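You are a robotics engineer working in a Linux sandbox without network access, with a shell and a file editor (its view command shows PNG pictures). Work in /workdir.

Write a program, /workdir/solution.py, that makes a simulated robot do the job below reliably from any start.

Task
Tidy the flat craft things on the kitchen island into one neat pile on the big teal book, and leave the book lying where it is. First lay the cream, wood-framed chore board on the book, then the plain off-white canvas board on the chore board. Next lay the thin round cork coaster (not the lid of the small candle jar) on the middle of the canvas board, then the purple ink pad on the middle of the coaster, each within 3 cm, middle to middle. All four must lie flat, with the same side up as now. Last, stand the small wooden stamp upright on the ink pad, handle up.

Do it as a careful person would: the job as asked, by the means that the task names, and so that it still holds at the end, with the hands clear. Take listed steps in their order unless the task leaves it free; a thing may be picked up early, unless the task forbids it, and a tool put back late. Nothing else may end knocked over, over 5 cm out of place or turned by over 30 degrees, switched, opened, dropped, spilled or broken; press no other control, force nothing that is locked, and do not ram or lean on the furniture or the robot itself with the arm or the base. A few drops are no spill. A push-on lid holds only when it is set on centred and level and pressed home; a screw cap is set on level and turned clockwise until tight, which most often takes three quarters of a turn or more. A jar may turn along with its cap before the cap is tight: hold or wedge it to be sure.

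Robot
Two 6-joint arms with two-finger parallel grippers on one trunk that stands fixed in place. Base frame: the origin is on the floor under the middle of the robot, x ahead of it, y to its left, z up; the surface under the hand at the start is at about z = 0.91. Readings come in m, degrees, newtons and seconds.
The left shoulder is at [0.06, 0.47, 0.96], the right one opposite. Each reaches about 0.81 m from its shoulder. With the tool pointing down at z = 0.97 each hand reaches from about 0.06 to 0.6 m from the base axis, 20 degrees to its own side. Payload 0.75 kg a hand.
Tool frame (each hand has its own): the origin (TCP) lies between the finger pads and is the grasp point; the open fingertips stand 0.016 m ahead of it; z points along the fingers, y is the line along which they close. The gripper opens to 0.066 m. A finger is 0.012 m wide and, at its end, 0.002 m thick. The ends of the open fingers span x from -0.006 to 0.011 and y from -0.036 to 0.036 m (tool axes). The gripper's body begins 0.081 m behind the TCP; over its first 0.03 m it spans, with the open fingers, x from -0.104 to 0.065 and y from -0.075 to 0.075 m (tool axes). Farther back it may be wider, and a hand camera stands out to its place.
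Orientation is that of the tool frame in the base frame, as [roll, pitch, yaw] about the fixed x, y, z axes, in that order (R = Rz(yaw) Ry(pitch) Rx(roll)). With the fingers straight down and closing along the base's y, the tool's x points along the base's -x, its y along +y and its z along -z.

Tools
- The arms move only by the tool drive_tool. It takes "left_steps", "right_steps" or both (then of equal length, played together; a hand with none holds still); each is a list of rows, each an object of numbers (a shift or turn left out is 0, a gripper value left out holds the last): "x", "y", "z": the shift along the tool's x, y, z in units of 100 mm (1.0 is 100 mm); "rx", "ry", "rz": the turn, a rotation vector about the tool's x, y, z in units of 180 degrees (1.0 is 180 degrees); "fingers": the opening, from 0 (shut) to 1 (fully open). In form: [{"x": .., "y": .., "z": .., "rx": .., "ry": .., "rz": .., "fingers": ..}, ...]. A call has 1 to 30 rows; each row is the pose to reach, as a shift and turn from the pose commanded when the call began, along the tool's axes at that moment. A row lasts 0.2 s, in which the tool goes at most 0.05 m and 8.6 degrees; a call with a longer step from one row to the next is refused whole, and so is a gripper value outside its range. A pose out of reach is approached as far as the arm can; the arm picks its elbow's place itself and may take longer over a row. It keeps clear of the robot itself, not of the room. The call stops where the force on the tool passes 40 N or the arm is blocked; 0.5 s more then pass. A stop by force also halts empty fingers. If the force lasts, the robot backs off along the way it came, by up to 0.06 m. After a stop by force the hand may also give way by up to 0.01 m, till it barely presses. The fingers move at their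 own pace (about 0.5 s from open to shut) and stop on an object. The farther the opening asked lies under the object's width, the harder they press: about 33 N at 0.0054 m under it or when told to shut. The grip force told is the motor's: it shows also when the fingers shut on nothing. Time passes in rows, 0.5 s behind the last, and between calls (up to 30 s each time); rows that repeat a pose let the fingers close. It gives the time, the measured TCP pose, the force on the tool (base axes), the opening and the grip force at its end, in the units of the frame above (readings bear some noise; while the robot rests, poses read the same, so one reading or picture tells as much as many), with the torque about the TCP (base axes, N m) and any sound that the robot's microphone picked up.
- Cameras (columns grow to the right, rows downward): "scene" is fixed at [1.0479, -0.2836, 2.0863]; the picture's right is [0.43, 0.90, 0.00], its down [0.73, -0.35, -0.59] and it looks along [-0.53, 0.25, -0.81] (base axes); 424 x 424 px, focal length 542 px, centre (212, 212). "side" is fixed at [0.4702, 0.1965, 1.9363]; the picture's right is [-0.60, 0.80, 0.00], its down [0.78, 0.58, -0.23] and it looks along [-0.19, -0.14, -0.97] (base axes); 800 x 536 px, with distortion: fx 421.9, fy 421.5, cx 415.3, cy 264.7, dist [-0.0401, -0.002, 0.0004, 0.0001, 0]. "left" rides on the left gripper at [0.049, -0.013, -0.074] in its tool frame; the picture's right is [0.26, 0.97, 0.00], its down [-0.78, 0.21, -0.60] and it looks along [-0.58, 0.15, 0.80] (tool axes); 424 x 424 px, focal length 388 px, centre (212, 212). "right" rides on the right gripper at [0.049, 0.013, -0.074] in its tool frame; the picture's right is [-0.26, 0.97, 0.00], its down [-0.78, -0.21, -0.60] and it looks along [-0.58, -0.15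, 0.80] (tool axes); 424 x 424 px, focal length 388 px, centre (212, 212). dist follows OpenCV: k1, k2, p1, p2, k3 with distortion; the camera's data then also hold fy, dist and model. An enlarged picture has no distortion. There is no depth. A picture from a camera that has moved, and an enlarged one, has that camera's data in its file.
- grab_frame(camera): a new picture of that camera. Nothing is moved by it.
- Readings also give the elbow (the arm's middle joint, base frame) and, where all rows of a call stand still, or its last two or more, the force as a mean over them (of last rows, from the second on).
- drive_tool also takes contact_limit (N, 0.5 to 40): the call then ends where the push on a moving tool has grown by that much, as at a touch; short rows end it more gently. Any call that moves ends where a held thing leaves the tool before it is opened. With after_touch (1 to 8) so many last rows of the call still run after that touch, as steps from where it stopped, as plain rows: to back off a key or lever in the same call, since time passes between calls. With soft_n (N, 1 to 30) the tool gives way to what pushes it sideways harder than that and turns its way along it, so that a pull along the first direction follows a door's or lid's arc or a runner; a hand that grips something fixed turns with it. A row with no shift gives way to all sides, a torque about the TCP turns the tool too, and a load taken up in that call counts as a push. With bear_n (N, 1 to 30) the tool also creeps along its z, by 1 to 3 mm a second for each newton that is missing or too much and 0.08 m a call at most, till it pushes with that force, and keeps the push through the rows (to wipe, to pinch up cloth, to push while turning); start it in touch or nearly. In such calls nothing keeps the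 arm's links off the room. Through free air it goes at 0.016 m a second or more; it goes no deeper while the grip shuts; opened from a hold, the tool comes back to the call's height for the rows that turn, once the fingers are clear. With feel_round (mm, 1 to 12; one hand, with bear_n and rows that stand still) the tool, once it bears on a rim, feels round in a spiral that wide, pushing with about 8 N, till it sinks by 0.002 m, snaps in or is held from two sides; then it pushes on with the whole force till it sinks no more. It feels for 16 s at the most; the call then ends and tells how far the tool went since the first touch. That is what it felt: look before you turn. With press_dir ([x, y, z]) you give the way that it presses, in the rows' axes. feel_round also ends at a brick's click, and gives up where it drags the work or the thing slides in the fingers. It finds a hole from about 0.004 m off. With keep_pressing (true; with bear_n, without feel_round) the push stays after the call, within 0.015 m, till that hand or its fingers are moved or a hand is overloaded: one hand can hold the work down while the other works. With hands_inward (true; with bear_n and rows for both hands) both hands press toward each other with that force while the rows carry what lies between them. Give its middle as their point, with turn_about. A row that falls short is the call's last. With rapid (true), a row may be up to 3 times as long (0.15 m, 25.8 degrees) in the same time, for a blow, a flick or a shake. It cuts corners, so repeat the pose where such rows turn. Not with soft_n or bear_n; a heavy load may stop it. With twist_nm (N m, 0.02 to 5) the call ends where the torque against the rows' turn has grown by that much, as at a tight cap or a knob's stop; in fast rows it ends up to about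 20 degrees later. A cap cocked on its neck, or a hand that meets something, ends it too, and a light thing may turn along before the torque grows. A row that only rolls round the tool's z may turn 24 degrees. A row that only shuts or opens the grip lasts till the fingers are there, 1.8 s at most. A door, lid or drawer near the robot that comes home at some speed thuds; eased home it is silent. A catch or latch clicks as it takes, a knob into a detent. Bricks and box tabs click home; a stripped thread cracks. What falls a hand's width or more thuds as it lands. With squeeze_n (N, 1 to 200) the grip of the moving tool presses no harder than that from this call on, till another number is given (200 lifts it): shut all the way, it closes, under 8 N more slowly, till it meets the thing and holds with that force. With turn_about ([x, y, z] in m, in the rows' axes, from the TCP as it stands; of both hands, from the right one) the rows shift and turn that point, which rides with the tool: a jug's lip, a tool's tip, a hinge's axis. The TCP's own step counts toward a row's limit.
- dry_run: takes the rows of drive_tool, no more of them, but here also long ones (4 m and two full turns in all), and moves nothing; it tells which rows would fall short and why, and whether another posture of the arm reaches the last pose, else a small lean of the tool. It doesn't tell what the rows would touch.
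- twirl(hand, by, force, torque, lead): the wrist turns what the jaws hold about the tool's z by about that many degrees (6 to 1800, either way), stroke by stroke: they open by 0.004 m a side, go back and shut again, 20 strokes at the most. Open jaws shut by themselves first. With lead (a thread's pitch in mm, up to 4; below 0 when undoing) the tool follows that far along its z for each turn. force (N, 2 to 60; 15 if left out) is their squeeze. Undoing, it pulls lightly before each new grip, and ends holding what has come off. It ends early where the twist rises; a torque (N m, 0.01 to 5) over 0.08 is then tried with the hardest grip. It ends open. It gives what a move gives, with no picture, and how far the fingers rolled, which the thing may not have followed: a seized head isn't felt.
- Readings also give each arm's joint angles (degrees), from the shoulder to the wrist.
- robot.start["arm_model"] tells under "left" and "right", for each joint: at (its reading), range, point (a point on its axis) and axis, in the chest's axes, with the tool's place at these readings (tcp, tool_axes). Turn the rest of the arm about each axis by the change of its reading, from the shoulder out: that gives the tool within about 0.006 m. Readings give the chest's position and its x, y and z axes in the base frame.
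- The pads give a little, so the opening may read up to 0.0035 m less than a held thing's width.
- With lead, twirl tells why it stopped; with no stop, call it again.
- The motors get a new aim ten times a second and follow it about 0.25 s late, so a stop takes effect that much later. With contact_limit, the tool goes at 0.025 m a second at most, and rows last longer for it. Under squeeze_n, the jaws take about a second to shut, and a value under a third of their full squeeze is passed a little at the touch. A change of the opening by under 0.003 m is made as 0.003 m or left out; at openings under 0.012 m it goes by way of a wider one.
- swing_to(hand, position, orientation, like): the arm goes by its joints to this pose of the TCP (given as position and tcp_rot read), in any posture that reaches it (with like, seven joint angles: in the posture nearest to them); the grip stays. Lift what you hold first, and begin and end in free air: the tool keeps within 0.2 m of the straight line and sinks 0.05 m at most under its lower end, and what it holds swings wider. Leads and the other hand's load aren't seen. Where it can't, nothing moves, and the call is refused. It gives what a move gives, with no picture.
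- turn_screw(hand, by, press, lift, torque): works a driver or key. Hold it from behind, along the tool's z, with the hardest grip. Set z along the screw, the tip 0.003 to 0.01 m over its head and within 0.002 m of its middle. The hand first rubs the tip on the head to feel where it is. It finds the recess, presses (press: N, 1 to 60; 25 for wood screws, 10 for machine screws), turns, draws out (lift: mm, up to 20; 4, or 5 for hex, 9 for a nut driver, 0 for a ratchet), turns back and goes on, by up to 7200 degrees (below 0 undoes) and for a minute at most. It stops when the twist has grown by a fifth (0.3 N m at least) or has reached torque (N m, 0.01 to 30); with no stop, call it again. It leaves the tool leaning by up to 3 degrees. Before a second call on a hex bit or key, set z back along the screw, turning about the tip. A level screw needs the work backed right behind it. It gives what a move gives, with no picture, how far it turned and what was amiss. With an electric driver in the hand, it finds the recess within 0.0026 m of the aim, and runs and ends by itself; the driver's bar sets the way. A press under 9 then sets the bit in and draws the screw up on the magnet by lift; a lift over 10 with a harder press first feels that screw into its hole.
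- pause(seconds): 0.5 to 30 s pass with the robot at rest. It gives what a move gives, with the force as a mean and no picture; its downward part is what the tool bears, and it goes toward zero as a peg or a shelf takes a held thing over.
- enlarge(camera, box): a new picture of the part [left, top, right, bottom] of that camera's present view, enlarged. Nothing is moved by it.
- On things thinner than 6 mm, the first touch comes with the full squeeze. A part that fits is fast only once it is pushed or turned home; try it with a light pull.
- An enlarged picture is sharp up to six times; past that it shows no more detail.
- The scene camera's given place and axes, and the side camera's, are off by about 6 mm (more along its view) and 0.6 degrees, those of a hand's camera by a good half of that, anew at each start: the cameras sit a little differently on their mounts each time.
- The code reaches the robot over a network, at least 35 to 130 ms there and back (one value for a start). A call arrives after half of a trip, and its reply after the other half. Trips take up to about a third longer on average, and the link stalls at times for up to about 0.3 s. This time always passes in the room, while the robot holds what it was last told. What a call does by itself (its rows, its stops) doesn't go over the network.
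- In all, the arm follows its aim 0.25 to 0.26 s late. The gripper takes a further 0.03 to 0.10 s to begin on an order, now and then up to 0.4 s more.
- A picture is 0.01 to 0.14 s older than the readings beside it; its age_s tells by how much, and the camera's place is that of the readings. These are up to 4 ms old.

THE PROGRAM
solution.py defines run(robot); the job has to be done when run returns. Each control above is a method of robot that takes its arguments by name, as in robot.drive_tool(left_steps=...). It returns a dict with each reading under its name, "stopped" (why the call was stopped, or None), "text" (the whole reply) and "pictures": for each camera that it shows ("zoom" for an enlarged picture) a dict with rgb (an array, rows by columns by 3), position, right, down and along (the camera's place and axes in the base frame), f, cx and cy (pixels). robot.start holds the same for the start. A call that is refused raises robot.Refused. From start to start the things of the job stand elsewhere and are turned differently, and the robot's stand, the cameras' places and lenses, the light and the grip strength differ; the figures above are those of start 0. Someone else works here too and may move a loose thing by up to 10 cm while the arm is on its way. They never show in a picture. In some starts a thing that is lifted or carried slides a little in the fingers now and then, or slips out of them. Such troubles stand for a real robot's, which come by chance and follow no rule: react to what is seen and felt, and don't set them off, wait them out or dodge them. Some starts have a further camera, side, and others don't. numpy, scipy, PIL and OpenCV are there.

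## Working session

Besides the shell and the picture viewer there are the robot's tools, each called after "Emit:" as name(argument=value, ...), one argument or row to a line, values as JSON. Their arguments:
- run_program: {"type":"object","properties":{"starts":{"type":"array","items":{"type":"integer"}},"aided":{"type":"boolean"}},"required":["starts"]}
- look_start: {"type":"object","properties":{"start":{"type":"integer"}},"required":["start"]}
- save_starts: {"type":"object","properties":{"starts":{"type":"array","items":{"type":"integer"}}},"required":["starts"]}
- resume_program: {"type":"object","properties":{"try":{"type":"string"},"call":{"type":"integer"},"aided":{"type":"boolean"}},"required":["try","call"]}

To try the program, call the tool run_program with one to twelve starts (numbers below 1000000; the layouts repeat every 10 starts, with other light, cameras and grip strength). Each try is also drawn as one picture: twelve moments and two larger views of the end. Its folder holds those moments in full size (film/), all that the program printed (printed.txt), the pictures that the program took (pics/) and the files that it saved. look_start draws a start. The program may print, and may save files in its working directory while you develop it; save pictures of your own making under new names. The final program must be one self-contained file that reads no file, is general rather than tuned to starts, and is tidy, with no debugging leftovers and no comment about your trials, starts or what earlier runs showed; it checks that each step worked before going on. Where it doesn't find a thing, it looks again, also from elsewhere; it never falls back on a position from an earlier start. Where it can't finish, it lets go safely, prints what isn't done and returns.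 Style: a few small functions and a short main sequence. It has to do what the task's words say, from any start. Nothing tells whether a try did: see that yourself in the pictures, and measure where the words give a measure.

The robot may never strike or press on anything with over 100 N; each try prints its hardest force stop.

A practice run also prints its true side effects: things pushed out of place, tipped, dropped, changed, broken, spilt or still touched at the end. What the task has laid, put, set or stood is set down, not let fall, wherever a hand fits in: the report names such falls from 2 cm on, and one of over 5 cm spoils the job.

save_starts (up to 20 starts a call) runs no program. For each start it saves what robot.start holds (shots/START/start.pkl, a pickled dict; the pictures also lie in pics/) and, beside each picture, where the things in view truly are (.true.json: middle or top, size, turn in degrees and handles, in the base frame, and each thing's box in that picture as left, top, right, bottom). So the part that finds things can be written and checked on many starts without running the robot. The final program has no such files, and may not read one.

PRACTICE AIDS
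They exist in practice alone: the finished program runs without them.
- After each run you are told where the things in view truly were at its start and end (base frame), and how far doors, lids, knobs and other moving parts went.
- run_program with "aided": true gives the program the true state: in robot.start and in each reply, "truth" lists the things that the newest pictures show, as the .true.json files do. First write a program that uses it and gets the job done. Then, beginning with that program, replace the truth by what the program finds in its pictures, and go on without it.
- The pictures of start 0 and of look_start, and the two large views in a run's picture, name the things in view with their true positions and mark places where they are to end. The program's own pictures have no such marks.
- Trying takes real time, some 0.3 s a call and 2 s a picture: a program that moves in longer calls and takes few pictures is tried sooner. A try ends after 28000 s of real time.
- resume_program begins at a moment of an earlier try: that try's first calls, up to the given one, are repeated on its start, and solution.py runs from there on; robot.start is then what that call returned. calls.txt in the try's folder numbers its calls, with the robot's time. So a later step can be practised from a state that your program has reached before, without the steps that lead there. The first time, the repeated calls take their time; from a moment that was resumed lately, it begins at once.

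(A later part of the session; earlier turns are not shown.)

```bash
cd /workdir && cat dev/p1_core.py dev/p2_calib.py dev/p3_things.py
```

```text
import heapq
import itertools
import math
from contextlib import suppress
from functools import partial

import cv2
import numpy as np
from scipy.optimize import least_squares, linprog
from scipy.spatial.transform import Rotation

TOP = 0.91              # height of the island's top
SAFE = 1.05             # a hand above this height passes over all that stands on it
TIP = 0.016             # from the TCP to the fingertips
FINGER = 0.011          # from there to their lower corner
OPEN = 0.066            # the gripper's widest opening
EMPTY = 0.0012          # the opening under which it holds nothing
UP = np.array([0.0, 0.0, 1.0])


class Trouble(Exception):
    """A step could not be done as planned."""


# ---------------------------------------------------------------- geometry

def rot_y(a):
    c, s = math.cos(a), math.sin(a)
    return np.array([[c, 0, s], [0, 1, 0], [-s, 0, c]])


def rot_z(a):
    c, s = math.cos(a), math.sin(a)
    return np.array([[c, -s, 0], [s, c, 0], [0, 0, 1]])


def turn(vector):
    return cv2.Rodrigues(np.array(vector, float))[0]


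def turn_of(matrix):
    return Rotation.from_matrix(matrix).as_rotvec()


def pose(position, axes=np.eye(3)):
    out = np.eye(4)
    out[:3, :3], out[:3, 3] = axes, position
    return out


def shifted(frame, by):
    return pose(frame[:3, 3] + by, frame[:3, :3])


def nudged(frame, change):
    """The frame turned about its own origin by change[:3] and shifted by change[3:]."""
    return pose(frame[:3, 3] + change[3:], turn(change[:3]) @ frame[:3, :3])


def apply(frame, points):
    return np.asarray(points) @ frame[:3, :3].T + frame[:3, 3]


def wrap(angle, period=2 * math.pi):
    return (angle + period / 2) % period - period / 2


def heading(angle):
    return np.array([math.cos(angle), math.sin(angle), 0.0])


def tool_axes(yaw, dip, roll=0.0):
    """Fingers along yaw and dip below the level; at roll 0 they close along a level line."""
    return rot_z(yaw) @ rot_y(math.pi / 2 + dip) @ rot_z(roll)


def tip_pose(point, axes):
    """The tool's pose that puts the middle of the fingertips at the point."""
    return pose(point - TIP * axes[:, 2], axes)


def line(start, end, step=0.025):
    """Evenly spaced poses after start, up to and including end."""
    shift, twist = end[:3, 3] - start[:3, 3], turn_of(end[:3, :3] @ start[:3, :3].T)
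    count = max(1, math.ceil(np.linalg.norm(shift) / step), math.ceil(np.linalg.norm(twist) / (4 * step)))
    return [nudged(start, np.r_[twist, shift] * k / count) for k in range(1, count + 1)]


def route(poses, step=0.025):
    return [p for a, b in zip(poses, poses[1:]) for p in line(a, b, step)]


# ---------------------------------------------------------------- arms

def hand_hull(opening):
    """Points all over the hand and wrist, but for the fingers' ends, in the tool frame."""
    half = opening / 2
    blocks = [((-0.012, 0.02), (half, half + 0.016), (-0.02, -0.02)),         # fingers
              ((-0.018, 0.03), (half, half + 0.024), (-0.04, -0.04)),
              ((-0.022, 0.038), (half, half + 0.034), (-0.075, -0.06)),
              ((-0.03, 0.025), (0, 0.075), (-0.12, -0.081)),                  # rail
              ((-0.112, -0.05), (0, 0.025), (-0.135, -0.078)),                # cameras
              ((0.045, 0.065), (0, 0.025), (-0.092, -0.07)),
              ((-0.04, 0.04), (0, 0.04), (-0.24, -0.15))]                     # wrist
    side = np.array([point for block in blocks for point in itertools.product(
        *(np.linspace(low, high, 1 + math.ceil((high - low) / 0.022)) for low, high in block))])
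    return np.r_[side, side * [1, -1, 1]]


class Arm:
    """One arm, steered by the true pose of its tool despite joint offsets, sag and friction."""

    JOINTS = [0, 1, 3, 4, 5, 6]
    UPPER, FORE, HAND = np.array([0.06, 0.0, 0.3]), 0.3, 0.2
    SAG = np.radians([0, 3.0, 1.0, 3.5, 2.6, 0])                # per metre of the hand's lever
    FRICTION = np.radians([0.22, 0.5, 0.58, 0.3, 0.35, 0.24])
    HULL = np.r_[hand_hull(OPEN), [(0, -OPEN / 2, TIP), (0, OPEN / 2, TIP)]]

    def __init__(self, robot, side):
        model = robot.start["arm_model"][side]
        self.robot, self.side = robot, side
        self.inward = -1 if side == "left" else 1
        self.mirror = np.array([self.inward, 1, 1, self.inward, 1, self.inward])
        self.shoulder = np.add(model["point"][1], robot.start["chest position"])
        self.limits = np.radians(model["range"])[self.JOINTS]
        self.offset = np.zeros(6)           # true joint angles less the read ones
        self.mount = np.eye(4)              # the hand camera's true pose in its given one
        self.read(robot.start)
        self.forget_aim()

    def forward(self, q):
        a = q * self.mirror
        upper = rot_z(a[0]) @ rot_y(a[1])
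        fore = upper @ rot_y(a[2])
        axes = fore @ rot_z(a[3]) @ rot_y(a[4]) @ rot_z(a[5])
        return pose(self.shoulder + upper @ self.UPPER + self.FORE * fore[:, 2] + self.HAND * axes[:, 2], axes)

    def postures(self, frame):
        """The joint angles, with the wrist bent either way, that truly reach this pose."""
        x, y, z = frame[:3, 3] - self.HAND * frame[:3, 2] - self.shoulder
        upper, span = math.hypot(*self.UPPER), math.hypot(x, y, z)
        bend = (span ** 2 - upper ** 2 - self.FORE ** 2) / (2 * upper * self.FORE)
        if abs(bend) > 0.95:
            return []
        bend, crook = math.acos(bend), math.atan2(self.UPPER[0], self.UPPER[2])
        lean = math.acos(z / span) - math.atan2(self.FORE * math.sin(bend), upper + self.FORE * math.cos(bend))
        waist = math.atan2(y, x)
        w = (rot_z(waist) @ rot_y(lean + bend)).T @ frame[:3, :3]
        a = np.array([waist, lean - crook, bend + crook,
                      math.atan2(w[1, 2], w[0, 2]), math.acos(np.clip(w[2, 2], -1, 1)), math.atan2(w[2, 1], -w[2, 0])])
        flipped = a * [1, 1, 1, 1, -1, 1] + [0, 0, 0, math.pi, 0, math.pi]
        both = [wrap(b * self.mirror - self.offset) for b in (a, flipped)]
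        return [q for q in both if np.all((q > self.limits[:, 0] + 0.05) & (q < self.limits[:, 1] - 0.05))]

    def track(self, poses, q):
        """The joint angles along the poses, starting near q; None where the arm can't follow."""
        out = []
        for frame in poses:
            near = [p for p in self.postures(frame) if np.abs(p - q).max() < 0.6]
            if not near:
                return None
            q = near[0]
            out.append(q)
        return out

    def true_pose(self, q):
        return self.forward(q + self.offset)

    @property
    def tool(self):
        return self.true_pose(self.q)

    def slack(self, q):
        """How far gravity keeps each joint from its aim, and how much farther friction can."""
        heights = np.array([apply(self.forward(p), (0, 0, -0.1))[2] for p in (q, *(q + 0.01 * np.eye(6)))])
        lever = (heights[0] - heights[1:]) / 0.01
        return self.SAG * lever, self.FRICTION + self.SAG * np.abs(lever) * [0, 0.33, 0, 0, 0, 0]

    def aim_for(self, goal):
        """The command that brings the joints from the last goal to this one."""
        sag, friction = self.slack(goal)
        self.drag = np.clip(self.drag + 4 * (goal - self.goal), -friction, friction)
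        self.goal = goal
        return goal - sag + self.drag

    def forget_aim(self):
        self.goal, self.drag = self.q, np.zeros(6)
        self.aim = self.aim_for(self.q)

    def read(self, reply):
        self.q = np.radians(reply[self.side + "_joint angles"])[self.JOINTS]
        self.width = reply[self.side + "_grip_width"]

    def drive(self, aims, opening=None):
        """Command these joint angles one after the other; opening is one width, or a first and a last."""
        frames = route([self.forward(q) for q in (self.aim, *aims)], 0.036)
        openings = np.linspace(*opening, len(frames)) if np.ndim(opening) else [opening] * len(frames)
        base = self.forward(self.aim)
        for first in range(0, len(frames), 30):
            part = frames[first:first + 30]
            steps = [tool_row(base, frame, width) for frame, width in zip(part, openings[first:])]
            reply = self.robot.drive_tool(**{self.side + "_steps": steps})
            self.read(reply)
            if reply["stopped"]:
                self.forget_aim()
                raise Trouble(f"the {self.side} arm was stopped: {reply['stopped']}")
            base = part[-1]
        self.aim = aims[-1]

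    def move(self, *poses, step=0.025, opening=None):
        """Take the tool through the poses along straight lines."""
        goals = self.track(route([self.true_pose(self.goal), *poses], step), self.goal)
        if goals is None:
            raise Trouble(f"the {self.side} arm can't follow its path")
        self.drive([self.aim_for(goal) for goal in goals], opening)

    def settle(self, within=0.0015, tries=4):
        """Work off what friction and sag have left of the last move."""
        for _ in range(tries):
            if np.linalg.norm((self.tool - self.true_pose(self.goal))[:3, 3]) < within:
                return
            (sag, friction), miss = self.slack(self.goal), self.goal - self.q
            way, off = np.sign(miss), np.abs(miss) > 0.0015
            drag = way * np.maximum(way * (self.aim + sag - self.q), 0.7 * friction)
            self.drag = np.where(off, drag, self.drag)
            self.drive([np.where(off, self.goal - sag + drag, self.aim)] * 2)

    def grip(self, opening):
        self.drive([self.aim] * 2, opening)

    def lowest(self, q):
        return apply(self.true_pose(q), self.HULL)[:, 2].min()

    def raised(self, q, height):
        """The joint angles with the shoulder leant back until the whole hand is above that height."""
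        while self.lowest(q) < height and q[1] > self.limits[1, 0] + 0.2:
            q = q - [0, 0.02, 0, 0, 0, 0]
        return q

    def lean(self, q, opening=None):
        """Turn the shoulder alone, to these joint angles."""
        if abs(q[1] - self.goal[1]) > 0.001 or opening is not None:
            self.drive([self.aim_for(p) for p in np.linspace(self.goal, q, 2 + int(abs(q[1] - self.goal[1]) / 0.05))[1:]], opening)

    def swing(self, q):
        """Go to these joint angles by the joints, in stages where that is refused."""
        before = self.goal, self.drag
        aim = self.aim_for(q)
        frame = self.forward(aim)
        try:
            self.read(self.robot.swing_to(
                hand=self.side, position=frame[:3, 3].tolist(), like=np.insert(np.degrees(aim), 2, 0).tolist(),
                orientation=Rotation.from_matrix(frame[:3, :3]).as_euler("xyz", degrees=True).tolist()))
            self.aim = aim
        except self.robot.Refused as refusal:
            self.goal, self.drag = before
            if np.abs(q - self.goal).max() < 0.4:
                raise Trouble(f"the {self.side} arm can't swing there: {refusal}") from refusal
            self.swing((q + self.goal) / 2)
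            self.swing(q)

    def travel(self, q, opening=None):
        """Go to these joint angles, passing over everything on the island."""
        if np.abs(q - self.goal).max() > 0.001:
            for height in np.arange(SAFE + 0.005, SAFE + 0.3, 0.02):
                start, end = self.raised(self.goal, height), self.raised(q, height)
                if min(map(self.lowest, np.linspace(start, end, 15))) > SAFE:
                    break
            self.lean(start)
            self.swing(end)
        self.lean(q, opening)

    def park(self):
        """Go up and aside, out of the cameras' and the other arm's way."""
        self.travel(self.postures(pose([0.25, -0.5 * self.inward, 1.17], tool_axes(0, math.pi / 2)))[0])


def tool_row(base, frame, opening):
    step = np.linalg.inv(base) @ frame
    row = dict(zip(("x", "y", "z", "rx", "ry", "rz"), np.r_[step[:3, 3] * 10, turn_of(step[:3, :3]) / math.pi].tolist()))
    return row if opening is None else dict(row, fingers=float(opening / OPEN))


# ---------------------------------------------------------------- cameras

class View:
    """A picture and the pose of the camera that took it."""

    def __init__(self, picture, mount=np.eye(4), granite=None):
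        axes = Rotation.from_matrix(np.array([picture[k] for k in ("right", "down", "along")]).T).as_matrix()
        self.given = pose(picture["position"], axes)
        self.frame = self.given @ mount
        self.rgb, self.focal, self.granite = picture["rgb"], picture["f"], granite
        self.centre = np.array([picture["cx"], picture["cy"]])

    def project(self, points, frame=None):
        frame = self.frame if frame is None else frame
        local = (points - frame[:3, 3]) @ frame[:3, :3]
        return self.focal * local[..., :2] / np.maximum(local[..., 2:], 1e-3) + self.centre

    def ground(self, pixels, height, frame=None):
        """Where the rays through the pixels meet the level at this height."""
        frame = self.frame if frame is None else frame
        rays = np.c_[(pixels - self.centre) / self.focal, np.ones(len(pixels))] @ frame[:3, :3].T
        return frame[:3, 3] + rays * (height - frame[2, 3]) / rays[:, 2:]

    def sample(self, image, points):
        """What an image of this view shows at a grid of points; 0 outside the picture."""
        pixels = np.clip(self.project(points) - 0.5, -9, 2000).astype(np.float32)
        return cv2.remap(image.astype(np.float32), pixels, None, cv2.INTER_LINEAR)

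    def tints(self):
        """For each pixel, how much more red than blue and how much more purple than green it is."""
        red, green, blue = np.log(cv2.GaussianBlur(self.rgb.astype(np.float32), (0, 0), 0.8) + 3).transpose(2, 0, 1)
        return np.dstack([red - blue, red + blue - 2 * green])


def level_grid(low, high, height, cell):
    xs, ys = (np.arange(a, b, cell) for a, b in zip(low, high))
    return np.stack(np.broadcast_arrays(xs[:, None], ys[None, :], height), axis=-1)


# ---------------------------------------------------------------- calibration

def speckles(view, things=()):
    """Features of the granite pattern as seen from above: their places and descriptors."""
    cell = 0.001
    grid = level_grid((0.24, -0.45), (0.9, 0.5), TOP, cell)
    grey = view.sample(view.rgb.mean(-1), grid)
    pattern = cv2.GaussianBlur(grey, (0, 0), 1.2) / (cv2.GaussianBlur(grey, (0, 0), 10) + 10)
    usable = np.uint8((grey > 0) & (np.linalg.norm(grid - view.frame[:3, 3], axis=-1) < 3 * (view.frame[2, 3] - TOP)))
    for thing in things:
        cv2.fillConvexPoly(usable, np.int32((thing.outline(0.015) - grid[0, 0])[:, 1::-1] / cell), 0)
    image = np.clip(350 * pattern - 200, 0, 255).astype(np.uint8)
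    keys, descriptors = cv2.SIFT_create(contrastThreshold=0.02).detectAndCompute(image, cv2.erode(usable, np.ones((17, 17))))
    if not keys:
        return np.zeros((0, 3)), np.zeros((0, 128), np.float32)
    return grid[0, 0] + np.array([(key.pt[1] * cell, key.pt[0] * cell, 0) for key in keys]), descriptors


def chart_speckles(views, middles, things):
    """The speckles of the bare granite, each from the view whose middle is nearest."""
    parts = []
    for k, view in enumerate(views):
        places, descriptors = speckles(view, things)
        own = np.linalg.norm(places[:, None] - middles, axis=-1).argmin(axis=1) == k
        parts.append((places[own], descriptors[own]))
    return [np.concatenate(each) for each in zip(*parts)]


def match_speckles(view, chart):
    """Pairs of a place in the chart and the pixel of the view that shows it."""
    (places, descriptors), (seen, described) = chart, speckles(view)
    if min(len(seen), len(places)) < 20:
        return None
    near = (np.linalg.norm(seen[:, None, :2] - places[None, :, :2], axis=-1) < 0.09).astype(np.uint8)
    pairs = np.array([(m[0].queryIdx, m[0].trainIdx) for m in cv2.BFMatcher().knnMatch(described, descriptors, 2, mask=near)
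                      if len(m) == 2 and m[0].distance < 0.8 * m[1].distance])
    if len(pairs) < 20:
        return None
    places, pixels = places[pairs[:, 1]], view.project(seen[pairs[:, 0]])
    good = cv2.findHomography(places[:, :2] * 1000, pixels, cv2.RANSAC, 2.0)[1].ravel() > 0
    if good.sum() < 20:
        return None
    keep = np.flatnonzero(good)[np.linspace(0, good.sum() - 1, min(80, good.sum())).astype(int)]
    return places[keep], pixels[keep]


def calibrate(scene, arms, sightings):
    """Fit joint offsets and camera mounts so that all cameras agree on the granite pattern.

    Returns the scene camera's correction; scene is the view whose given pose made the chart."""
    camera_spread = np.array([0.006, 0.006, 0.006, 0.004, 0.004, 0.007])
    spread = np.r_[camera_spread, np.tile(np.r_[0.02, 0.01, 0.01, 0.05, 0.05, 0.05, 0.7 * camera_spread], len(arms))]
    part = {arm: slice(6 + 12 * k, 18 + 12 * k) for k, arm in enumerate(arms)}

    def misses(x):
        x, out = x * spread, [x]
        for arm, q, view, places, pixels in sightings:
            offset, mount = np.split(x[part[arm]], 2)
            camera = arm.forward(q + offset) @ np.linalg.inv(arm.forward(q)) @ view.given @ nudged(np.eye(4), mount)
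            points = scene.ground(scene.project(places, scene.given), TOP, scene.given @ nudged(np.eye(4), x[:6]))
            out.append(0.4 * np.arcsinh(0.5 * (view.project(points, camera) - pixels)).ravel())     # false pairs count little
        return np.concatenate(out)

    x = least_squares(misses, np.zeros(len(spread))).x * spread
    for arm in arms:
        arm.offset, arm.mount = x[part[arm]][:6], nudged(np.eye(4), x[part[arm]][6:])
    return nudged(np.eye(4), x[:6])

# ---------------------------------------------------------------- things

SIZES = {                       # length, width and height
    "book": (0.27, 0.17, 0.028),
    "chore board": (0.2, 0.14, 0.006),
    "canvas board": (0.21, 0.148, 0.004),
    "coaster": (0.096, 0.096, 0.006),
    "ink pad": (0.08, 0.056, 0.012),
    "stamp": (0.044, 0.024, 0.058),
    "candle": (0.068, 0.068, 0.068),
}
PILE = [name for name in SIZES if name != "candle"]
KNOB = 0.0105                   # radius of the ball on the stamp's handle


class Thing:
    """A box or a disc; its frame sits in its middle, with x along its length."""

    def __init__(self, name, frame, size=None):
        self.name, self.frame = name, frame
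        self.half = np.array(SIZES[name] if size is None else size) / 2
        self.round = name in ("coaster", "candle")
        self.rank = list(SIZES).index(name) if name in SIZES else -1

    def at(self, frame):
        return Thing(self.name, frame, 2 * self.half)

    @property
    def centre(self):
        return self.frame[:3, 3]

    @property
    def yaw(self):
        return math.atan2(self.frame[1, 0], self.frame[0, 0])

    @property
    def tilt(self):
        return math.acos(min(1, self.frame[2, 2]))

    @property
    def top(self):
        return self.centre[2] + self.half[2]

    def rim(self, per_side=12):
        """Points round the top face and their outward normals, in the thing's own frame."""
        if self.round:
            normals = np.array([heading(a) for a in np.linspace(0, 2 * math.pi, 4 * per_side, endpoint=False)])
            return (normals + UP) * self.half, normals
        normals = np.repeat([heading(k * math.pi / 2) for k in range(4)], per_side, axis=0)
        along = np.cross(UP, normals) * np.tile(np.linspace(-1, 1, per_side), 4)[:, None]
        return (normals + along + UP) * self.half, normals

    def parts(self, depth=None):
        """Points round each of the thing's convex parts; with a depth, only down to so far under its top."""
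        rim = self.rim()[0]
        if self.name != "stamp":
            return [apply(self.frame, np.r_[rim, rim - (depth or 2 * self.half[2]) * UP])]
        ring = np.array([heading(a) for a in np.linspace(0, 2 * math.pi, 16)])
        foot, ball = -self.half[2] * UP, (self.half[2] - KNOB) * UP
        block = np.concatenate([rim * (1, 1, 0) + foot + z * UP for z in (0, 0.014)])
        neck = np.concatenate([0.0055 * ring + end for end in (foot, ball)])
        knob = np.concatenate([ball + KNOB * (math.cos(a) * ring + math.sin(a) * UP) for a in np.linspace(-1.5, 1.5, 9)])
        return [apply(self.frame, part) for part in (block, neck, knob)]

    def outline(self, margin=0.0):
        return apply(self.frame, self.rim()[0] * (self.half + [margin, margin, 0]) / self.half)

    def radius(self, yaw):
        """How far it is from the middle to the rim in this direction."""
        if self.round:
            return self.half[0]
        return 1 / np.max(np.abs(heading(yaw - self.yaw)) / self.half)

    def distances(self, points, axes=3):
        """How far the points are outside the thing, or with axes=2 outside its footprint."""
        local = np.abs((points - self.centre) @ self.frame[:3, :3])
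        if self.round:
            local[..., :2] = np.hypot(local[..., :1], local[..., 1:2])
        return (local - self.half)[..., :axes].max(-1)

    def run(self, point, direction):
        """How far it is from a point in the footprint to the rim, going in this direction."""
        return 0.001 * np.sum(self.distances(point + np.outer(np.arange(0, 0.3, 0.001), direction), 2) < 0)

    def gap(self, other):
        """The room between two things as seen from above."""
        return min(self.distances(other.outline(), 2).min(), other.distances(self.outline(), 2).min())

    def covers(self, other):
        return self.rank > other.rank and self.top > other.top and other.distances(self.centre, 2) < 0

    def lying(self, place, below=(), margin=-0.004):
        """The thing as it comes to lie at this place, on the island and on the things below, grown by the margin."""
        level = rot_z(self.yaw)
        under = np.concatenate([self.rim()[0] * (k, k, 0) for k in np.linspace(0, 1, 12)]) @ level.T
        heights = np.full(len(under), TOP)
        for thing in below:
            heights = np.maximum(heights, thing.top * (thing.distances(under + (*place[:2], thing.top), 2) < margin))
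        height, slope = heights[0], np.zeros(2)
        if height < heights.max():
            # It rests on the plane over all these heights that is lowest at its middle.
            plane = linprog([1, 0, 0], -np.c_[np.ones(len(under)), under[:, :2]], -heights, bounds=(None, None)).x
            height, slope = plane[0], np.arctan(plane[1:])
        return self.at(pose([*place[:2], height + self.half[2]], turn([slope[1], -slope[0], 0]) @ level))


def supports(thing, others):
    """Those of the others that come below the thing in the pile."""
    return [other for other in others if other.rank < thing.rank]


def apart(a, b):
    """The level distance between two points."""
    return math.dist(a[:2], b[:2])
```

```bash
cd /workdir && cat dev/p4_see.py dev/p4b_bench.py
```

```text
# ---------------------------------------------------------------- finding things

TINTS = {                       # lowest and highest tints of a thing's rim, against the granite's, and their blur
    "book": ((-1.6, -1.5), (-0.35, -0.35), 0.1),
    "chore board": ((0.15, -0.25), (0.75, 0.15), 0.06),
    "canvas board": ((-0.25, -0.04), (-0.055, 0.1), 0.025),
    "coaster": ((0.26, -0.25), (0.9, 0.15), 0.08),
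    "ink pad": ((-1.0, 0.35), (-0.05, 1.9), 0.08),
    "stamp": ((0.21, -0.22), (0.8, 0.15), 0.06),
    "candle": ((0.3, -0.25), (1.0, 0.2), 0.08),
}
COLOURED = {"book": 0.003, "candle": 0.02}      # how far down from the top that colour goes, if not all the way
FRAME = 0.009                   # the width of the chore board's frame, inside which it is cream
WOODEN = {"chore board", "coaster", "stamp", "candle"}
BEVEL = 0.006                   # how far the island's rounded front stands out beyond the edge that shows


def ramp(values, low, high):
    return np.clip((values - low) / (high - low), 0, 1)


def granite_tint(views):
    """The most common tint on the island in these views of one camera."""
    grid = level_grid((0.33, -0.35), (0.8, 0.35), TOP, 0.005)
    tints = np.concatenate([view.sample(view.tints(), grid).reshape(-1, 2) for view in views])
    return np.median(tints[tints[:, 0] != 0], axis=0)


def likeness(view, thing, others):
    """For each pixel, 1 if it has the colour of the thing's rim, -1 if not, and 0 where there is no telling."""
    tints, (low, high, soft) = view.tints() - view.granite, TINTS[thing.name]
    like = ramp(np.minimum(tints - low, high - tints).min(-1), -soft, soft)
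    light = cv2.GaussianBlur(view.rgb.max(-1).astype(np.float32), (0, 0), 0.8)
    colourful = np.maximum(tints[..., 0] + 0.1, np.abs(tints[..., 1]))
    known = np.maximum(ramp(light / np.percentile(light, 90), 0.5, 0.7), ramp(colourful, 0.25, 0.35))
    clear = np.ones(light.shape, np.uint8)
    for other in sorted(others, key=lambda other: other.rank):
        misleads = other.rank > thing.rank or {other.name, thing.name} <= WOODEN
        corners = np.r_[other.outline(0.004), other.outline(0.004) - 2 * other.half[2] * UP]
        cv2.fillConvexPoly(clear, cv2.convexHull(np.int32(view.project(corners))), int(not misleads))
        if (thing.name, other.name) == ("canvas board", "chore board"):
            cv2.fillConvexPoly(clear, cv2.convexHull(np.int32(view.project(other.outline(-FRAME - 0.003)))), 0)
    return clear * known * (2 * like - 1)


def shadow(view, parts, grid):
    """Which cells of a level grid a thing's parts cover as the camera sees them."""
    mask, cell = np.zeros(grid.shape[:2], np.uint8), grid[1, 0, 0] - grid[0, 0, 0]
    for part in parts:
        cells = (view.ground(view.project(part), grid[0, 0, 2]) - grid[0, 0])[:, 1::-1] / cell
        cv2.fillConvexPoly(mask, cv2.convexHull(np.int32(np.clip(16 * cells, -1e5, 1e5))), 1, shift=4)
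    return mask.astype(np.float32)


def coloured(view, thing, grid):
    """Which cells of a level grid show the colour of the thing's rim."""
    mask = shadow(view, thing.parts(COLOURED.get(thing.name)), grid)
    return mask - shadow(view, [thing.outline(-FRAME)], grid) if thing.name == "chore board" else mask


def band(mask):
    """Weights for the cells just inside the mask's outline; they add up to 1."""
    weights = np.maximum(cv2.GaussianBlur(mask, (0, 0), 1) - cv2.GaussianBlur(mask, (0, 0), 3), 0)
    return weights / (weights.sum() + 1e-6)


def match(view, image, guess, reach, turns, cell):
    """The best fit of the thing's outline to the image, within reach of the guess and over these turns.

    Its score is the lower of how like the thing it is just inside the outline and how unlike just outside."""
    steps = math.ceil(reach / cell)
    span = np.linalg.norm(guess.half) * (2 if guess.half[2] > 0.02 else 1.1) + (8 + steps) * cell
    grid = level_grid(guess.centre[:2] - span, guess.centre[:2] + span, guess.centre[2], cell)
    shifts = (np.indices((2 * steps + 1,) * 2) - steps) * cell
    like, unlike = view.sample(image, grid), view.sample((1 - np.abs(image)) / 2 - image, grid)
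    core, doubt, fits = grid[steps:-steps, steps:-steps], 0.06 * ramp(np.hypot(*shifts), 0.003, 0.03), []
    for angle in [0] if guess.round else np.radians(turns):
        thing = guess.at(nudged(guess.frame, np.r_[angle * UP, 0, 0, 0]))
        inside = cv2.matchTemplate(like, band(coloured(view, thing, core)), cv2.TM_CCORR)
        outside = cv2.matchTemplate(unlike, band(1 - shadow(view, thing.parts(), core)), cv2.TM_CCORR)
        _, merit, _, (column, row) = cv2.minMaxLoc(inside + np.minimum(outside, 3 * inside) - doubt)
        fits.append((merit, min(inside[row, column], outside[row, column]), shifted(thing.frame, [*shifts[:, row, column], 0])))
    _, score, frame = max(fits, key=lambda fit: fit[0])
    return score, guess.at(frame)


def locate(view, guess, others, reach=0.11, turn_by=90, held=False):
    """How well the view shows the thing near the guess, and where. A held thing stays in the plane of the guess."""
    image, places = likeness(view, guess, others), partial(in_plane, view, guess) if held else partial(rests, view, others)
    rough = match(view, image, guess, reach, range(-turn_by, turn_by + 1, 6), 0.003)[1]
    fits = [match(view, image, place, 0.012, range(-6, 7, 3), 0.002) for place in places(rough)]
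    score, thing = max(fits, key=lambda fit: fit[0] - 0.1 * (fit[1].tilt > 0.01))
    return score, match(view, image, nearest(places(thing), thing), 0.004, range(-3, 4), 0.001)[1]


def clash(view, thing, others):
    """The share of the thing's rim at which the view shows another colour."""
    return -match(view, np.minimum(likeness(view, thing, others), 0), thing, 0.004, [0], 0.002)[0]


def in_plane(view, guess, thing):
    """The one place on the line of sight to the thing that is in the plane in which the guess lies."""
    sight, normal = thing.centre - view.frame[:3, 3], guess.frame[:3, 2]
    return [thing.at(shifted(thing.frame, sight * ((guess.centre - thing.centre) @ normal) / (sight @ normal)))]


def rests(view, others, thing):
    """The places on the line of sight to the thing where it may rest, the edges under it being known only roughly."""
    pixel, below, places = view.project(thing.centre[None]), supports(thing, others), []
    for margin in (-0.006, 0.008):
        for height in np.arange(TOP + 0.06, TOP - 0.001, -0.002) + thing.half[2]:
            place = thing.lying(view.ground(pixel, height)[0], below, margin)
            if place.centre[2] > height - 0.0015:
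                break
        if not any(np.allclose(place.frame, other.frame, atol=0.002) for other in places):
            places.append(place)
    flat = thing.lying(view.ground(pixel, TOP + thing.half[2])[0])
    if all(place.tilt > 0.01 for place in places) and all(flat.gap(support) > -0.012 for support in below):
        places.append(flat)
    return places


def nearest(places, thing):
    return min(places, key=lambda place: math.dist(place.centre, thing.centre))


def front_edge(views, things):
    """Slope and intercept of the line x(y) along which the granite ends at the dark gap before the robot."""
    grid = level_grid((0.18, -0.38), (0.42, 0.42), TOP, 0.001)
    rise = 0
    for view in views:
        hidden = (view.sample(np.ones(view.rgb.shape[:2]), grid) < 1) + sum(shadow(view, thing.parts(), grid) for thing in things)
        bare = cv2.dilate(np.float32(hidden), np.ones((9, 9))) == 0
        rise = rise + bare * np.gradient(view.sample(view.rgb @ [1, 0, -0.8], grid), axis=0)
    fits = []
    for slope in np.arange(-0.03, 0.031, 0.003):
        sheared = cv2.warpAffine(rise, np.array([[1, 0, 0], [-slope, 1, -1000 * slope * grid[0, 0, 1]]]), rise.shape[::-1])
        sums = sheared.sum(axis=1)
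        fits.append((sums.max(), slope, grid[sums.argmax(), 0, 0] - BEVEL))
    return max(fits)[1:]


class Bench:
    """The robot at the island and what it has seen there."""

    TILES = np.array([(0.45, 0.22, TOP), (0.45, -0.2, TOP), (0.68, 0.15, TOP)])     # middles of the enlarged pictures
    LOOKOUTS = [((0.5, 0.22, 1.08), (-20, 80, 0)), ((0.42, 0.3, 1.1), (-60, 85, 50)),
                ((0.38, 0.25, 1.12), (0, 40, 90)), ((0.48, 0.1, 1.12), (-50, 45, 80))]      # of the left hand
    SURE, LIKELY = 0.2, 0.12        # scores of a thing seen in full, and of one seen in part

    def __init__(self, robot):
        self.robot = robot
        self.arms = [Arm(robot, side) for side in ("left", "right")]
        self.mount = np.eye(4)      # the scene camera's true pose in its given one
        self.granite, self.things, self.front = {}, {}, None
        self.layers = 1             # how many things of the pile are known to be in place

    def edge(self, y):
        """The x of the island's front at this y."""
        return np.polyval(self.front, y)

    def others(self, name):
        return [thing for thing in self.things.values() if thing.name != name]

    def covered(self, thing):
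        return any(other.covers(thing) for other in self.others(thing.name))

    def obstacles(self, name):
        return [Thing("island", pose([self.edge(0) + 0.5, 0, TOP - 0.3]), (1, 2, 0.6)),
                Thing("robot's plate", pose([0, 0, 0.735]), (0.37, 1.2, 0.2)), *self.others(name)]

    def park(self):
        for arm in self.arms:
            arm.park()

    def scene(self):
        return View(self.robot.start["pictures"]["scene"], self.mount)

    def zoom(self, point, radius):
        """An enlarged picture of what the scene camera sees round a point."""
        scene = self.scene()
        size = np.array(scene.rgb.shape[1::-1])
        half = min(size.min() / 2, radius * scene.focal / np.linalg.norm(point - scene.frame[:3, 3]))
        middle = np.clip(scene.project(point), half, size - half)
        reply = self.robot.enlarge(camera="scene", box=np.r_[middle - half, middle + half].tolist())
        return View(reply["pictures"]["zoom"], self.mount, self.granite.get("scene"))

    def tiles(self):
        return [self.zoom(point, 0.24) for point in self.TILES]

    def close_up(self, thing):
        return self.zoom(thing.centre, np.linalg.norm(thing.half) + 0.09)

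    def hand_view(self, arm):
        view = View(self.robot.grab_frame(camera=arm.side)["pictures"][arm.side], arm.mount, self.granite.get(arm.side))
        view.frame = arm.tool @ np.linalg.inv(arm.forward(arm.q)) @ view.frame
        return view

    def lookouts(self, arm):
        """Take the hand round over the island; gives the view and the joint angles at each stop."""
        stops, side = [], -arm.inward
        for (x, y, z), (yaw, dip, roll) in self.LOOKOUTS:
            frame = pose([x, side * y, z], tool_axes(*np.radians([side * yaw, dip, side * roll])))
            arm.travel(min(arm.postures(frame), key=lambda q: np.abs(q - arm.q).sum()))
            arm.read(self.robot.pause(seconds=0.5))
            stops.append((self.hand_view(arm), arm.q))
        arm.park()
        return stops

    def survey(self):
        """Find the things, calibrate the arms and cameras on the granite, and find the island's front edge."""
        self.park()
        self.granite["scene"] = granite_tint([self.zoom(self.TILES.mean(axis=0), 0.42)])
        tiles = self.tiles()
        for name in SIZES:
            self.search(name, tiles)
        chart, sightings = chart_speckles(tiles, self.TILES, self.things.values()), []
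        for arm in self.arms:
            stops = self.lookouts(arm)
            self.granite[arm.side] = granite_tint([view for view, _ in stops])
            found = [(arm, q, view, *pairs) for view, q in stops if (pairs := match_speckles(view, chart))]
            note('speckles', arm.side, [len(each[3]) for each in found])
            if len(found) < 2:
                raise Trouble(f"the {arm.side} hand's camera can't make out the island")
            sightings += found
        self.mount = calibrate(tiles[0], self.arms, sightings)
        self.refresh()
        self.front = front_edge(self.tiles()[:2], self.things.values())
        note_survey(self)

    def check(self, guess, least=SURE):
        """Look closely for a thing near the guess, and keep its place if it shows at least this well."""
        score, thing = locate(self.close_up(guess), guess, self.others(guess.name))
        note_seen('check', score, thing)
        if score > least:
            self.things[thing.name] = thing
        return score > least

    def search(self, name, views):
        """Look for a thing all over these views, and closely at the likeliest places."""
        guesses = [Thing(name, pose([0.5, 0.03, TOP + SIZES[name][2] / 2 + lift])) for lift in (0, SIZES["book"][2])]
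        fits = sorted((locate(view, guess, self.others(name), reach=0.45) for view in views for guess in guesses),
                      key=lambda fit: -fit[0])
        return any(self.check(thing) for score, thing in fits if score > self.LIKELY)

    def refresh(self):
        """With the arms parked, look for each thing where it was, and failing that all over the island."""
        self.park()
        for name in reversed(SIZES):
            known = self.things.get(name)
            if known and (self.check(known) or self.covered(known)):
                continue
            if not (self.search(name, self.tiles()) or known and self.check(known, self.LIKELY)):
                self.things.pop(name, None)
        for name in PILE:
            if thing := self.things.get(name):
                self.things[name] = nearest(rests(self.scene(), self.others(name), thing), thing)

    def find(self, name):
        """The thing; the hands' cameras look for what the scene camera hasn't shown."""
        for arm in self.arms:
            if name not in self.things:
                self.search(name, [view for view, _ in self.lookouts(arm)])
        if name not in self.things:
            raise Trouble(f"the {name} is not to be found")
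        return self.things[name]

    def glance(self, guess, arm=None, reach=0.11, held=False):
        """Where a thing is with a hand at it, by the scene camera or this arm's; the guess where it doesn't show."""
        view = self.hand_view(arm) if arm else self.close_up(guess)
        others = self.others(guess.name)
        score, thing = locate(view, guess, others, reach, 18, held)
        note_seen('glance ' + ('hand' if arm else 'scene') + ' held' * held, score, thing, guess)
        if apart(thing.centre, guess.centre) < 0.012:
            return thing if score > self.LIKELY else guess
        return thing if score > self.SURE and clash(view, guess, others) > clash(view, thing, others) + 0.04 else guess
```

```bash
cd /workdir && cat dev/p5_plan.py
```

```text
# ---------------------------------------------------------------- planning

DICE = np.random.default_rng(0)


def is_clear(arm, poses, obstacles, opening):
    """Whether the hand keeps off the obstacles and the arm's own foot at all these poses."""
    hull, ends = hand_hull(opening), list(itertools.product((-0.006, FINGER), (-opening / 2, opening / 2), [TIP]))
    hull, ends = (np.concatenate([apply(frame, points) for frame in poses]) for points in (hull, ends))
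    if np.linalg.norm(hull[:, :2] - arm.shoulder[:2], axis=1).min() < 0.13:
        return False
    if any(np.any(thing.distances(ends[ends[:, 2] < thing.top - 0.003], 2) < 0.005) for thing in obstacles if thing.name in SIZES):
        return False
    return all(thing.distances(hull).min() > 0.006 for thing in obstacles)


def smooth_track(arm, poses):
    """The joint angles with which the arm follows the poses smoothly, or None."""
    if not all(arm.postures(frame) for frame in poses):
        return None
    for q in sorted(arm.postures(poses[0]), key=lambda q: abs(q[3])):
        track = arm.track(route(poses), q)
        if track is not None and min(abs(p[4]) for p in track) > 0.2:
            return [q, *track]
    return None


def stations(thing, place, below):
    """The thing at short steps on its straight way to a place."""
    count = 1 + math.ceil(apart(thing.centre, place) / 0.012)
    return [thing.lying(point, below) for point in np.linspace(thing.centre[:2], place[:2], count)]


def has_room(thing, places, obstacles):
    """Whether the thing can slide through the places without coming any too near the others."""
    legs = zip([thing.centre, *places], places)
    way = [thing.at(pose([*point, thing.centre[2]], rot_z(thing.yaw)))
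           for a, b in legs for point in np.linspace(a[:2], b[:2], 20)]
    for other in obstacles:
        if other.top > thing.centre[2] and not other.covers(thing):
            gaps = [each.gap(other) for each in way]
            if min(gaps) < min(0.008, gaps[0] - 0.002):
                return False
    return True


class Slide:
    """A way to slide a thing straight to a place."""

    slant = 0.0

    def __init__(self, arm, thing, place, below):
        self.arm, self.thing, self.place, self.below = arm, thing, place, below
        self.forward = heading(math.atan2(place[1] - thing.centre[1], place[0] - thing.centre[0]))

    def tool_on(self, thing, shift=0):
        return tip_pose(thing.centre + self.touch + shift, self.axes)

    def works(self, obstacles):
        way, above = stations(self.thing, self.place, self.below), self.off + 0.02 * UP
        poses = [self.tool_on(self.thing, above), *map(self.tool_on, way), self.tool_on(way[-1], above)]
        self.joints = smooth_track(self.arm, poses)
        return self.joints is not None and is_clear(self.arm, poses, obstacles, self.opening)


class Push(Slide):
    """Two fingertips against the thing's rim, one on each side of its line of travel, so high over its underside."""

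    def __init__(self, arm, thing, place, below, flip, dip, height):
        super().__init__(arm, thing, place, below)
        aside = 0.02 * np.cross(UP, self.forward)
        a, b = (side - thing.run(thing.centre + side, -self.forward) * self.forward for side in (aside, -aside))
        inward = np.cross(a - b, UP) / np.linalg.norm(a - b)
        self.axes = tool_axes(math.atan2(inward[1], inward[0]) + flip, dip)
        self.slant = math.acos(min(1, inward @ self.forward))
        self.opening, self.off = min(OPEN, np.linalg.norm(a - b)), 0.004 * UP - 0.012 * self.forward
        self.touch = (a + b) / 2 - 0.006 * inward + (height + FINGER * math.cos(dip) - thing.half[2]) * UP


class Drag(Slide):
    """The shut fingers pressed on the thing's top, deeper where the outstretched arm is softer."""

    opening = 0.0

    def __init__(self, arm, thing, place, below, yaw, dip):
        super().__init__(arm, thing, place, below)
        press = 0.007 + 0.02 * max(0, apart(arm.shoulder, thing.centre) - 0.5)
        self.axes, self.off = tool_axes(yaw, dip), (press + 0.004) * UP
        self.touch = np.array([0.3 * thing.half[1], 0, thing.half[2] + 0.006 * math.cos(dip) - press])


class Carry:
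    """A way to take a thing, turn it by twist and set its middle down at the goal.

    Its approach holds a pose above the thing, one close to it and the grasp; held is the thing's pose in the tool."""

    slant, exact = 0.0, True

    def __init__(self, arm, thing, goal, yaw, dip, twist):
        self.arm, self.thing, self.goal = arm, thing, goal
        self.yaw, self.dip, self.twist = yaw, dip, twist

    def tool_for(self, centre, twist, clearance):
        """The tool's pose that holds the thing over a point, its lowest edge so high above where it lands."""
        frame, level = (pose(np.zeros(3), tool_axes(self.yaw + twist, dip, self.roll)) for dip in (self.dip, self.level))
        rim = self.thing.rim()[0]
        hanging = apply(frame @ self.held, rim)
        lowest = hanging[:, 2].argmin()
        lying = centre + (level @ self.held)[:3, :3] @ rim[lowest]
        return shifted(frame, lying - hanging[lowest] + clearance * UP)

    def path(self):
        """The poses from just above where the thing lies to just above the goal; a big turn is made late, where there is room."""
        start, late = np.r_[self.thing.centre[:2], max(self.goal[2], self.thing.centre[2])], 1 + abs(self.twist)
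        return [self.tool_for(start + (self.goal - start) * k, self.twist * k ** late, self.clearance) for k in np.linspace(0, 1, 7)]

    def works(self, obstacles):
        if not self.arm.postures(self.approach[-1]):
            return False
        path, release = self.path(), self.release()
        self.joints = smooth_track(self.arm, [*self.approach, *path, *release])
        stages = (self.approach, self.opening), ([self.approach[-1], *path, release[0]], self.loose), (release[1:], OPEN)
        if self.joints is None or not all(
                is_clear(self.arm, [poses[0], *route(poses)], obstacles, width) for poses, width in stages):
            return False
        underside = self.thing.rim()[0] * [1, 1, -1]
        swept = np.concatenate([apply(frame @ self.held, underside) for frame in route(path)])
        return all(thing.distances(swept).min() > 0.008 for thing in obstacles)


class Pinch(Carry):
    """Taking a flat thing by the faces of its overhang, and letting it slide off the lower finger."""

    GRIP_DIP = math.radians(12)
    opening, loose, clearance, level = 0.03, 0.013, 0.016, 0.0

    def __init__(self, arm, thing, goal, yaw, dip, twist, depth):
        super().__init__(arm, thing, goal, yaw, dip, twist)
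        self.roll, self.width = -arm.inward * math.pi / 2, 2 * thing.half[2]
        tip = thing.centre - (thing.radius(yaw) - depth) * heading(yaw)
        grasp = tip_pose(tip, tool_axes(yaw, self.GRIP_DIP, self.roll))
        back = shifted(grasp, -(depth + 0.015) * heading(yaw))
        self.approach = [shifted(back, 0.03 * UP), back, grasp]
        self.held = np.linalg.inv(tip_pose(tip, tool_axes(yaw, 0, self.roll))) @ thing.frame

    def works(self, obstacles):
        short_of_palm = apply(self.held, self.thing.rim()[0])[:, 2].min() > -0.055
        return short_of_palm and super().works(obstacles)

    def parting(self, depth):
        """Where the lower fingertip lets go: how far in from the rim, how high over the base, and at what dip."""
        return 0.005, 0.0065, math.radians(55)

    def release(self):
        """The poses that land the far edge, spread the fingers, let the near edge down and draw the fingers out."""
        yaw, landed = self.yaw + self.twist, self.tool_for(self.goal, self.twist, 0)
        down = -np.sign(landed[2, 1])
        poses = [landed, shifted(landed, -down * (OPEN - self.loose) / 2 * landed[:3, 1])]
        finger, depth = np.array([0, down * OPEN / 2, TIP]), self.thing.at(self.held).run(TIP * UP, -UP)
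        near_edge = self.goal + tool_axes(yaw, 0, self.roll) @ ((TIP - depth) * UP - self.held[:3, 3])
        inset, height, dip = self.parting(depth)
        start, end = apply(poses[1], finger), near_edge + inset * heading(yaw) + (height - self.width / 2) * UP
        for k in (1 / 3, 2 / 3, 1):
            axes = tool_axes(yaw, self.dip + k * (dip - self.dip), self.roll)
            poses.append(pose(start + k * (end - start) - axes @ finger, axes))
        out = shifted(poses[-1], -(inset + 0.02) * heading(yaw))
        return [*poses, out, shifted(out, 0.03 * UP - 0.01 * heading(yaw))]


class Lay(Pinch):
    """Laying a pinched board so that it overhangs the book, beside which the lower finger can sink."""

    exact = False

    def parting(self, depth):
        return depth, -0.004 - depth * math.tan(self.dip), self.dip


class Grasp(Carry):
    """Taking the ink pad by its long sides or the stamp by its knob."""

    opening, loose, roll = OPEN, OPEN, 0.0

    def __init__(self, arm, thing, goal, yaw, dip, twist, clearance):
        super().__init__(arm, thing, goal, yaw, dip, twist)
        self.level, self.clearance, self.exact = dip, clearance, thing.name != "stamp"
        axes = tool_axes(yaw, dip)
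        if thing.name == "stamp":
            self.width = 2 * KNOB
            grasp = pose(thing.centre + (thing.half[2] - KNOB) * UP - 0.004 * axes[:, 2], axes)
        else:
            self.width = 2 * thing.half[1]
            grasp = tip_pose(thing.centre + (0.002 + FINGER * math.cos(dip) - thing.half[2]) * UP, axes)
        self.away = -0.025 * axes[:, 2] + 0.015 * UP
        self.approach = [shifted(grasp, self.away), shifted(grasp, -0.018 * axes[:, 2]), grasp]
        self.held = np.linalg.inv(grasp) @ thing.frame

    def centre_on(self, seen):
        """Shift the fingers along their closing line to where the thing is seen."""
        across = self.approach[-1][:3, 1]
        off = (seen.centre - self.thing.centre) @ across * across
        self.approach = [shifted(frame, off) for frame in self.approach]
        self.thing = self.thing.at(shifted(self.thing.frame, off))

    def release(self):
        """The poses that land the thing, let it go and leave it."""
        landed = self.tool_for(self.goal, self.twist, 0)
        return [landed, landed, shifted(landed, rot_z(self.twist) @ self.away)]


def twists(thing, book, period):
    """Turns that leave the thing more or less square with the book, and how far askew."""
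    if thing.round or thing.name == "stamp":
        return [(0, twist) for twist in np.radians(np.arange(-90, 91, 15))]
    square = wrap(book.yaw - thing.yaw, period)
    return [(abs(off), twist + off) for twist in (square, square - math.copysign(period, square))
            for off in np.radians([0, -10, 10, -25, 25, -45, 45, -70, 70])]


def pinch_spots(bench, thing, yaw):
    """Where the thing overhangs enough for fingers that come along yaw: a cost, the thing there, the grip's depth."""
    book, (x, y) = bench.things["book"], thing.centre[:2]
    deep, shallow, inside = (0.022, 0.017, 0.014) if thing.round else (0.032, 0.024, 0.022)
    beside = sum(np.ptp(each.outline()[:, 1]) / 2 for each in (book, thing)) + 0.018
    lane = book.centre[1] + math.copysign(beside, y - book.centre[1])
    radius, gap = thing.radius(yaw), 0.005 + 0.008 * abs(math.sin(yaw))
    depth = radius - (x - bench.edge(y) + gap) / math.cos(yaw)
    if depth >= shallow and x - bench.edge(y) > inside and thing.tilt < 0.05 and abs(y - lane) < 0.06:
        yield 10 * max(0, deep - depth), thing, min(depth, deep)
    inset = (radius - deep) * math.cos(yaw) - gap
    if inset > inside + 0.005:
        yield 0.6, thing.lying((bench.edge(lane) + inset, lane)), deep


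def overhangs(bench, board, goal, yaw, reach):
    """Places short of the goal where a board lies firm while fingertips at this reach from its middle clear the book."""
    book, base = bench.things["book"], bench.things[PILE[board.rank - 1]]
    for side in book.yaw + np.arange(4) * math.pi / 2:
        if math.cos(yaw - side) > 0.4:
            way_out = book.run(goal - reach * heading(yaw), -heading(side)) + 0.009 + 0.009 * abs(math.sin(yaw - side))
            place = goal - way_out * heading(side)
            if base.distances(place, 2) < -0.016:
                yield place


def pinches(bench, thing, goal):
    """Ways to pinch the thing at the island's edge, where it lies or after a slide, with their costs."""
    kind = Pinch if thing.round else Lay
    for yaw, (askew, twist) in itertools.product(np.radians(np.arange(-50, 51, 10)), twists(thing, bench.things["book"], math.pi)):
        for extra, lying, depth in pinch_spots(bench, thing, yaw):
            places = [goal] if kind.exact else overhangs(bench, thing, goal, yaw + twist, thing.radius(yaw) - depth)
            for place, arm, dip in itertools.product(places, bench.arms, np.radians([8, 14, 20, 26])):
                cost = extra + 5 * askew + 0.3 * abs(yaw) + 0.15 * abs(twist) + thing.radius(yaw) * (2 + 15 * math.sin(dip))
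                yield cost + 2 * apart(arm.shoulder, lying.centre), partial(kind, arm, lying, place, yaw, dip, twist, depth)


def grasps(bench, thing, goal):
    """Ways to grasp the thing where it is, or the ink pad also after a slide, with their costs."""
    book, stamp = bench.things["book"], thing.name == "stamp"
    spots = [(0, thing)] if thing.tilt < 0.2 else []
    if not stamp:
        places = itertools.product(bench.edge(0) + np.arange(0.12, 0.4, 0.06), book.centre[1] + np.arange(-0.2, 0.21, 0.05))
        spots += [(3 + 10 * apart(place, thing.centre), lying) for place in places
                  if (lying := thing.lying(place)).gap(book) > 0.05]
    for arm, (extra, lying) in itertools.product(bench.arms, spots):
        outward = math.atan2(*(lying.centre - arm.shoulder)[1::-1])
        yaws = outward + np.radians(np.arange(-45, 46, 15)) if stamp else thing.yaw + np.array([0, math.pi])
        for yaw, dip, (askew, twist), clearance in itertools.product(
                yaws, np.radians(np.arange(15 if stamp else 40, 91, 5)), twists(thing, book, math.pi / 2), (0.016, 0.026, 0.04)):
            cost = extra + 0.5 * askew + 0.2 * abs(wrap(yaw - outward)) + 0.1 * abs(twist) + abs(dip - 1.1) + 10 * clearance
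            yield cost + apart(arm.shoulder, lying.centre), partial(Grasp, arm, lying, goal, yaw, dip, twist, clearance)


def slides(bench, thing, place):
    """Ways to slide the thing to a place, or to a corner on the way there, with their costs."""
    below, obstacles = supports(thing, bench.others(thing.name)), bench.obstacles(thing.name)
    routes = [[place], [(thing.centre[0], place[1]), place], [(place[0], thing.centre[1]), place]]
    routes = [places for places in routes if apart(places[0], thing.centre) > 0.004 and has_room(thing, places, obstacles)]
    # Pushing tips brush the island, reach down past the overhanging canvas, and keep just clear of any other layer.
    # Flipped, the fingers wedge the rim down. A dragged thing takes along any layer under it but the heavy book.
    if thing.top < TOP + 0.02:
        heights, flip_cost, drag_cost = [-0.001], 0, 2 if thing.round else 0.7
    else:
        heights = [-0.002] if thing.name == "canvas board" else [0.0025, 0.001]
        flip_cost, drag_cost = 0.8, -1.2 if thing.name == "chore board" else 2.5
    for arm, places, dip in itertools.product(bench.arms, routes, np.radians([90, 75, 60, 45, 30])):
        outward = math.atan2(*(thing.centre - arm.shoulder)[1::-1])
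        cost = len(places) - dip + 2 * apart(arm.shoulder, thing.centre)
        for flip, height in itertools.product((math.pi, 0), heights) if thing.tilt < 0.05 else ():
            extra = flip_cost * bool(flip) + 100 * (heights[0] - height)
            yield cost + extra, partial(Push, arm, thing, places[0], below, flip, dip, height)
        for aside in () if bench.covered(thing) else (0, -0.6, 0.6):
            yield cost + drag_cost, partial(Drag, arm, thing, places[0], below, outward + aside, dip)


def working(ways, obstacles, whim):
    """Those of the ways that work, the cheapest first; a stretched arm, a slanting push and a whim add to a cost."""
    ready = []
    for k, (cost, make) in enumerate(sorted(((cost + whim * DICE.random(), make) for cost, make in ways), key=lambda way: way[0])):
        while ready and ready[0][0] <= cost:
            yield heapq.heappop(ready)[2]
        way = make()
        if way.works(obstacles):
            strain = max(0, 0.9 - min(q[2] for q in way.joints)) + max(0, way.slant - 0.3)
            heapq.heappush(ready, (cost + 3 * strain, k, way))
    yield from (way for _, _, way in sorted(ready))


def next_move(bench, thing, goal, whim):
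    """The Carry that brings the thing to the goal, or the Slide that has to come first or does it alone."""
    obstacles, flat = bench.obstacles(thing.name), thing.name not in ("ink pad", "stamp")
    on_pile = thing.top > goal[2] and thing.tilt < 0.05
    if on_pile and (flat or bench.covered(thing)):
        return next(working(slides(bench, thing, goal), obstacles, whim), None)
    tried = set()
    for carry in working((pinches if flat else grasps)(bench, thing, goal), obstacles, whim):
        if carry.thing is thing:
            return carry
        if tuple(carry.thing.centre) not in tried:
            tried.add(tuple(carry.thing.centre))
            for slide in working(slides(bench, thing, carry.thing.centre), obstacles, whim):
                return slide
    return None
```

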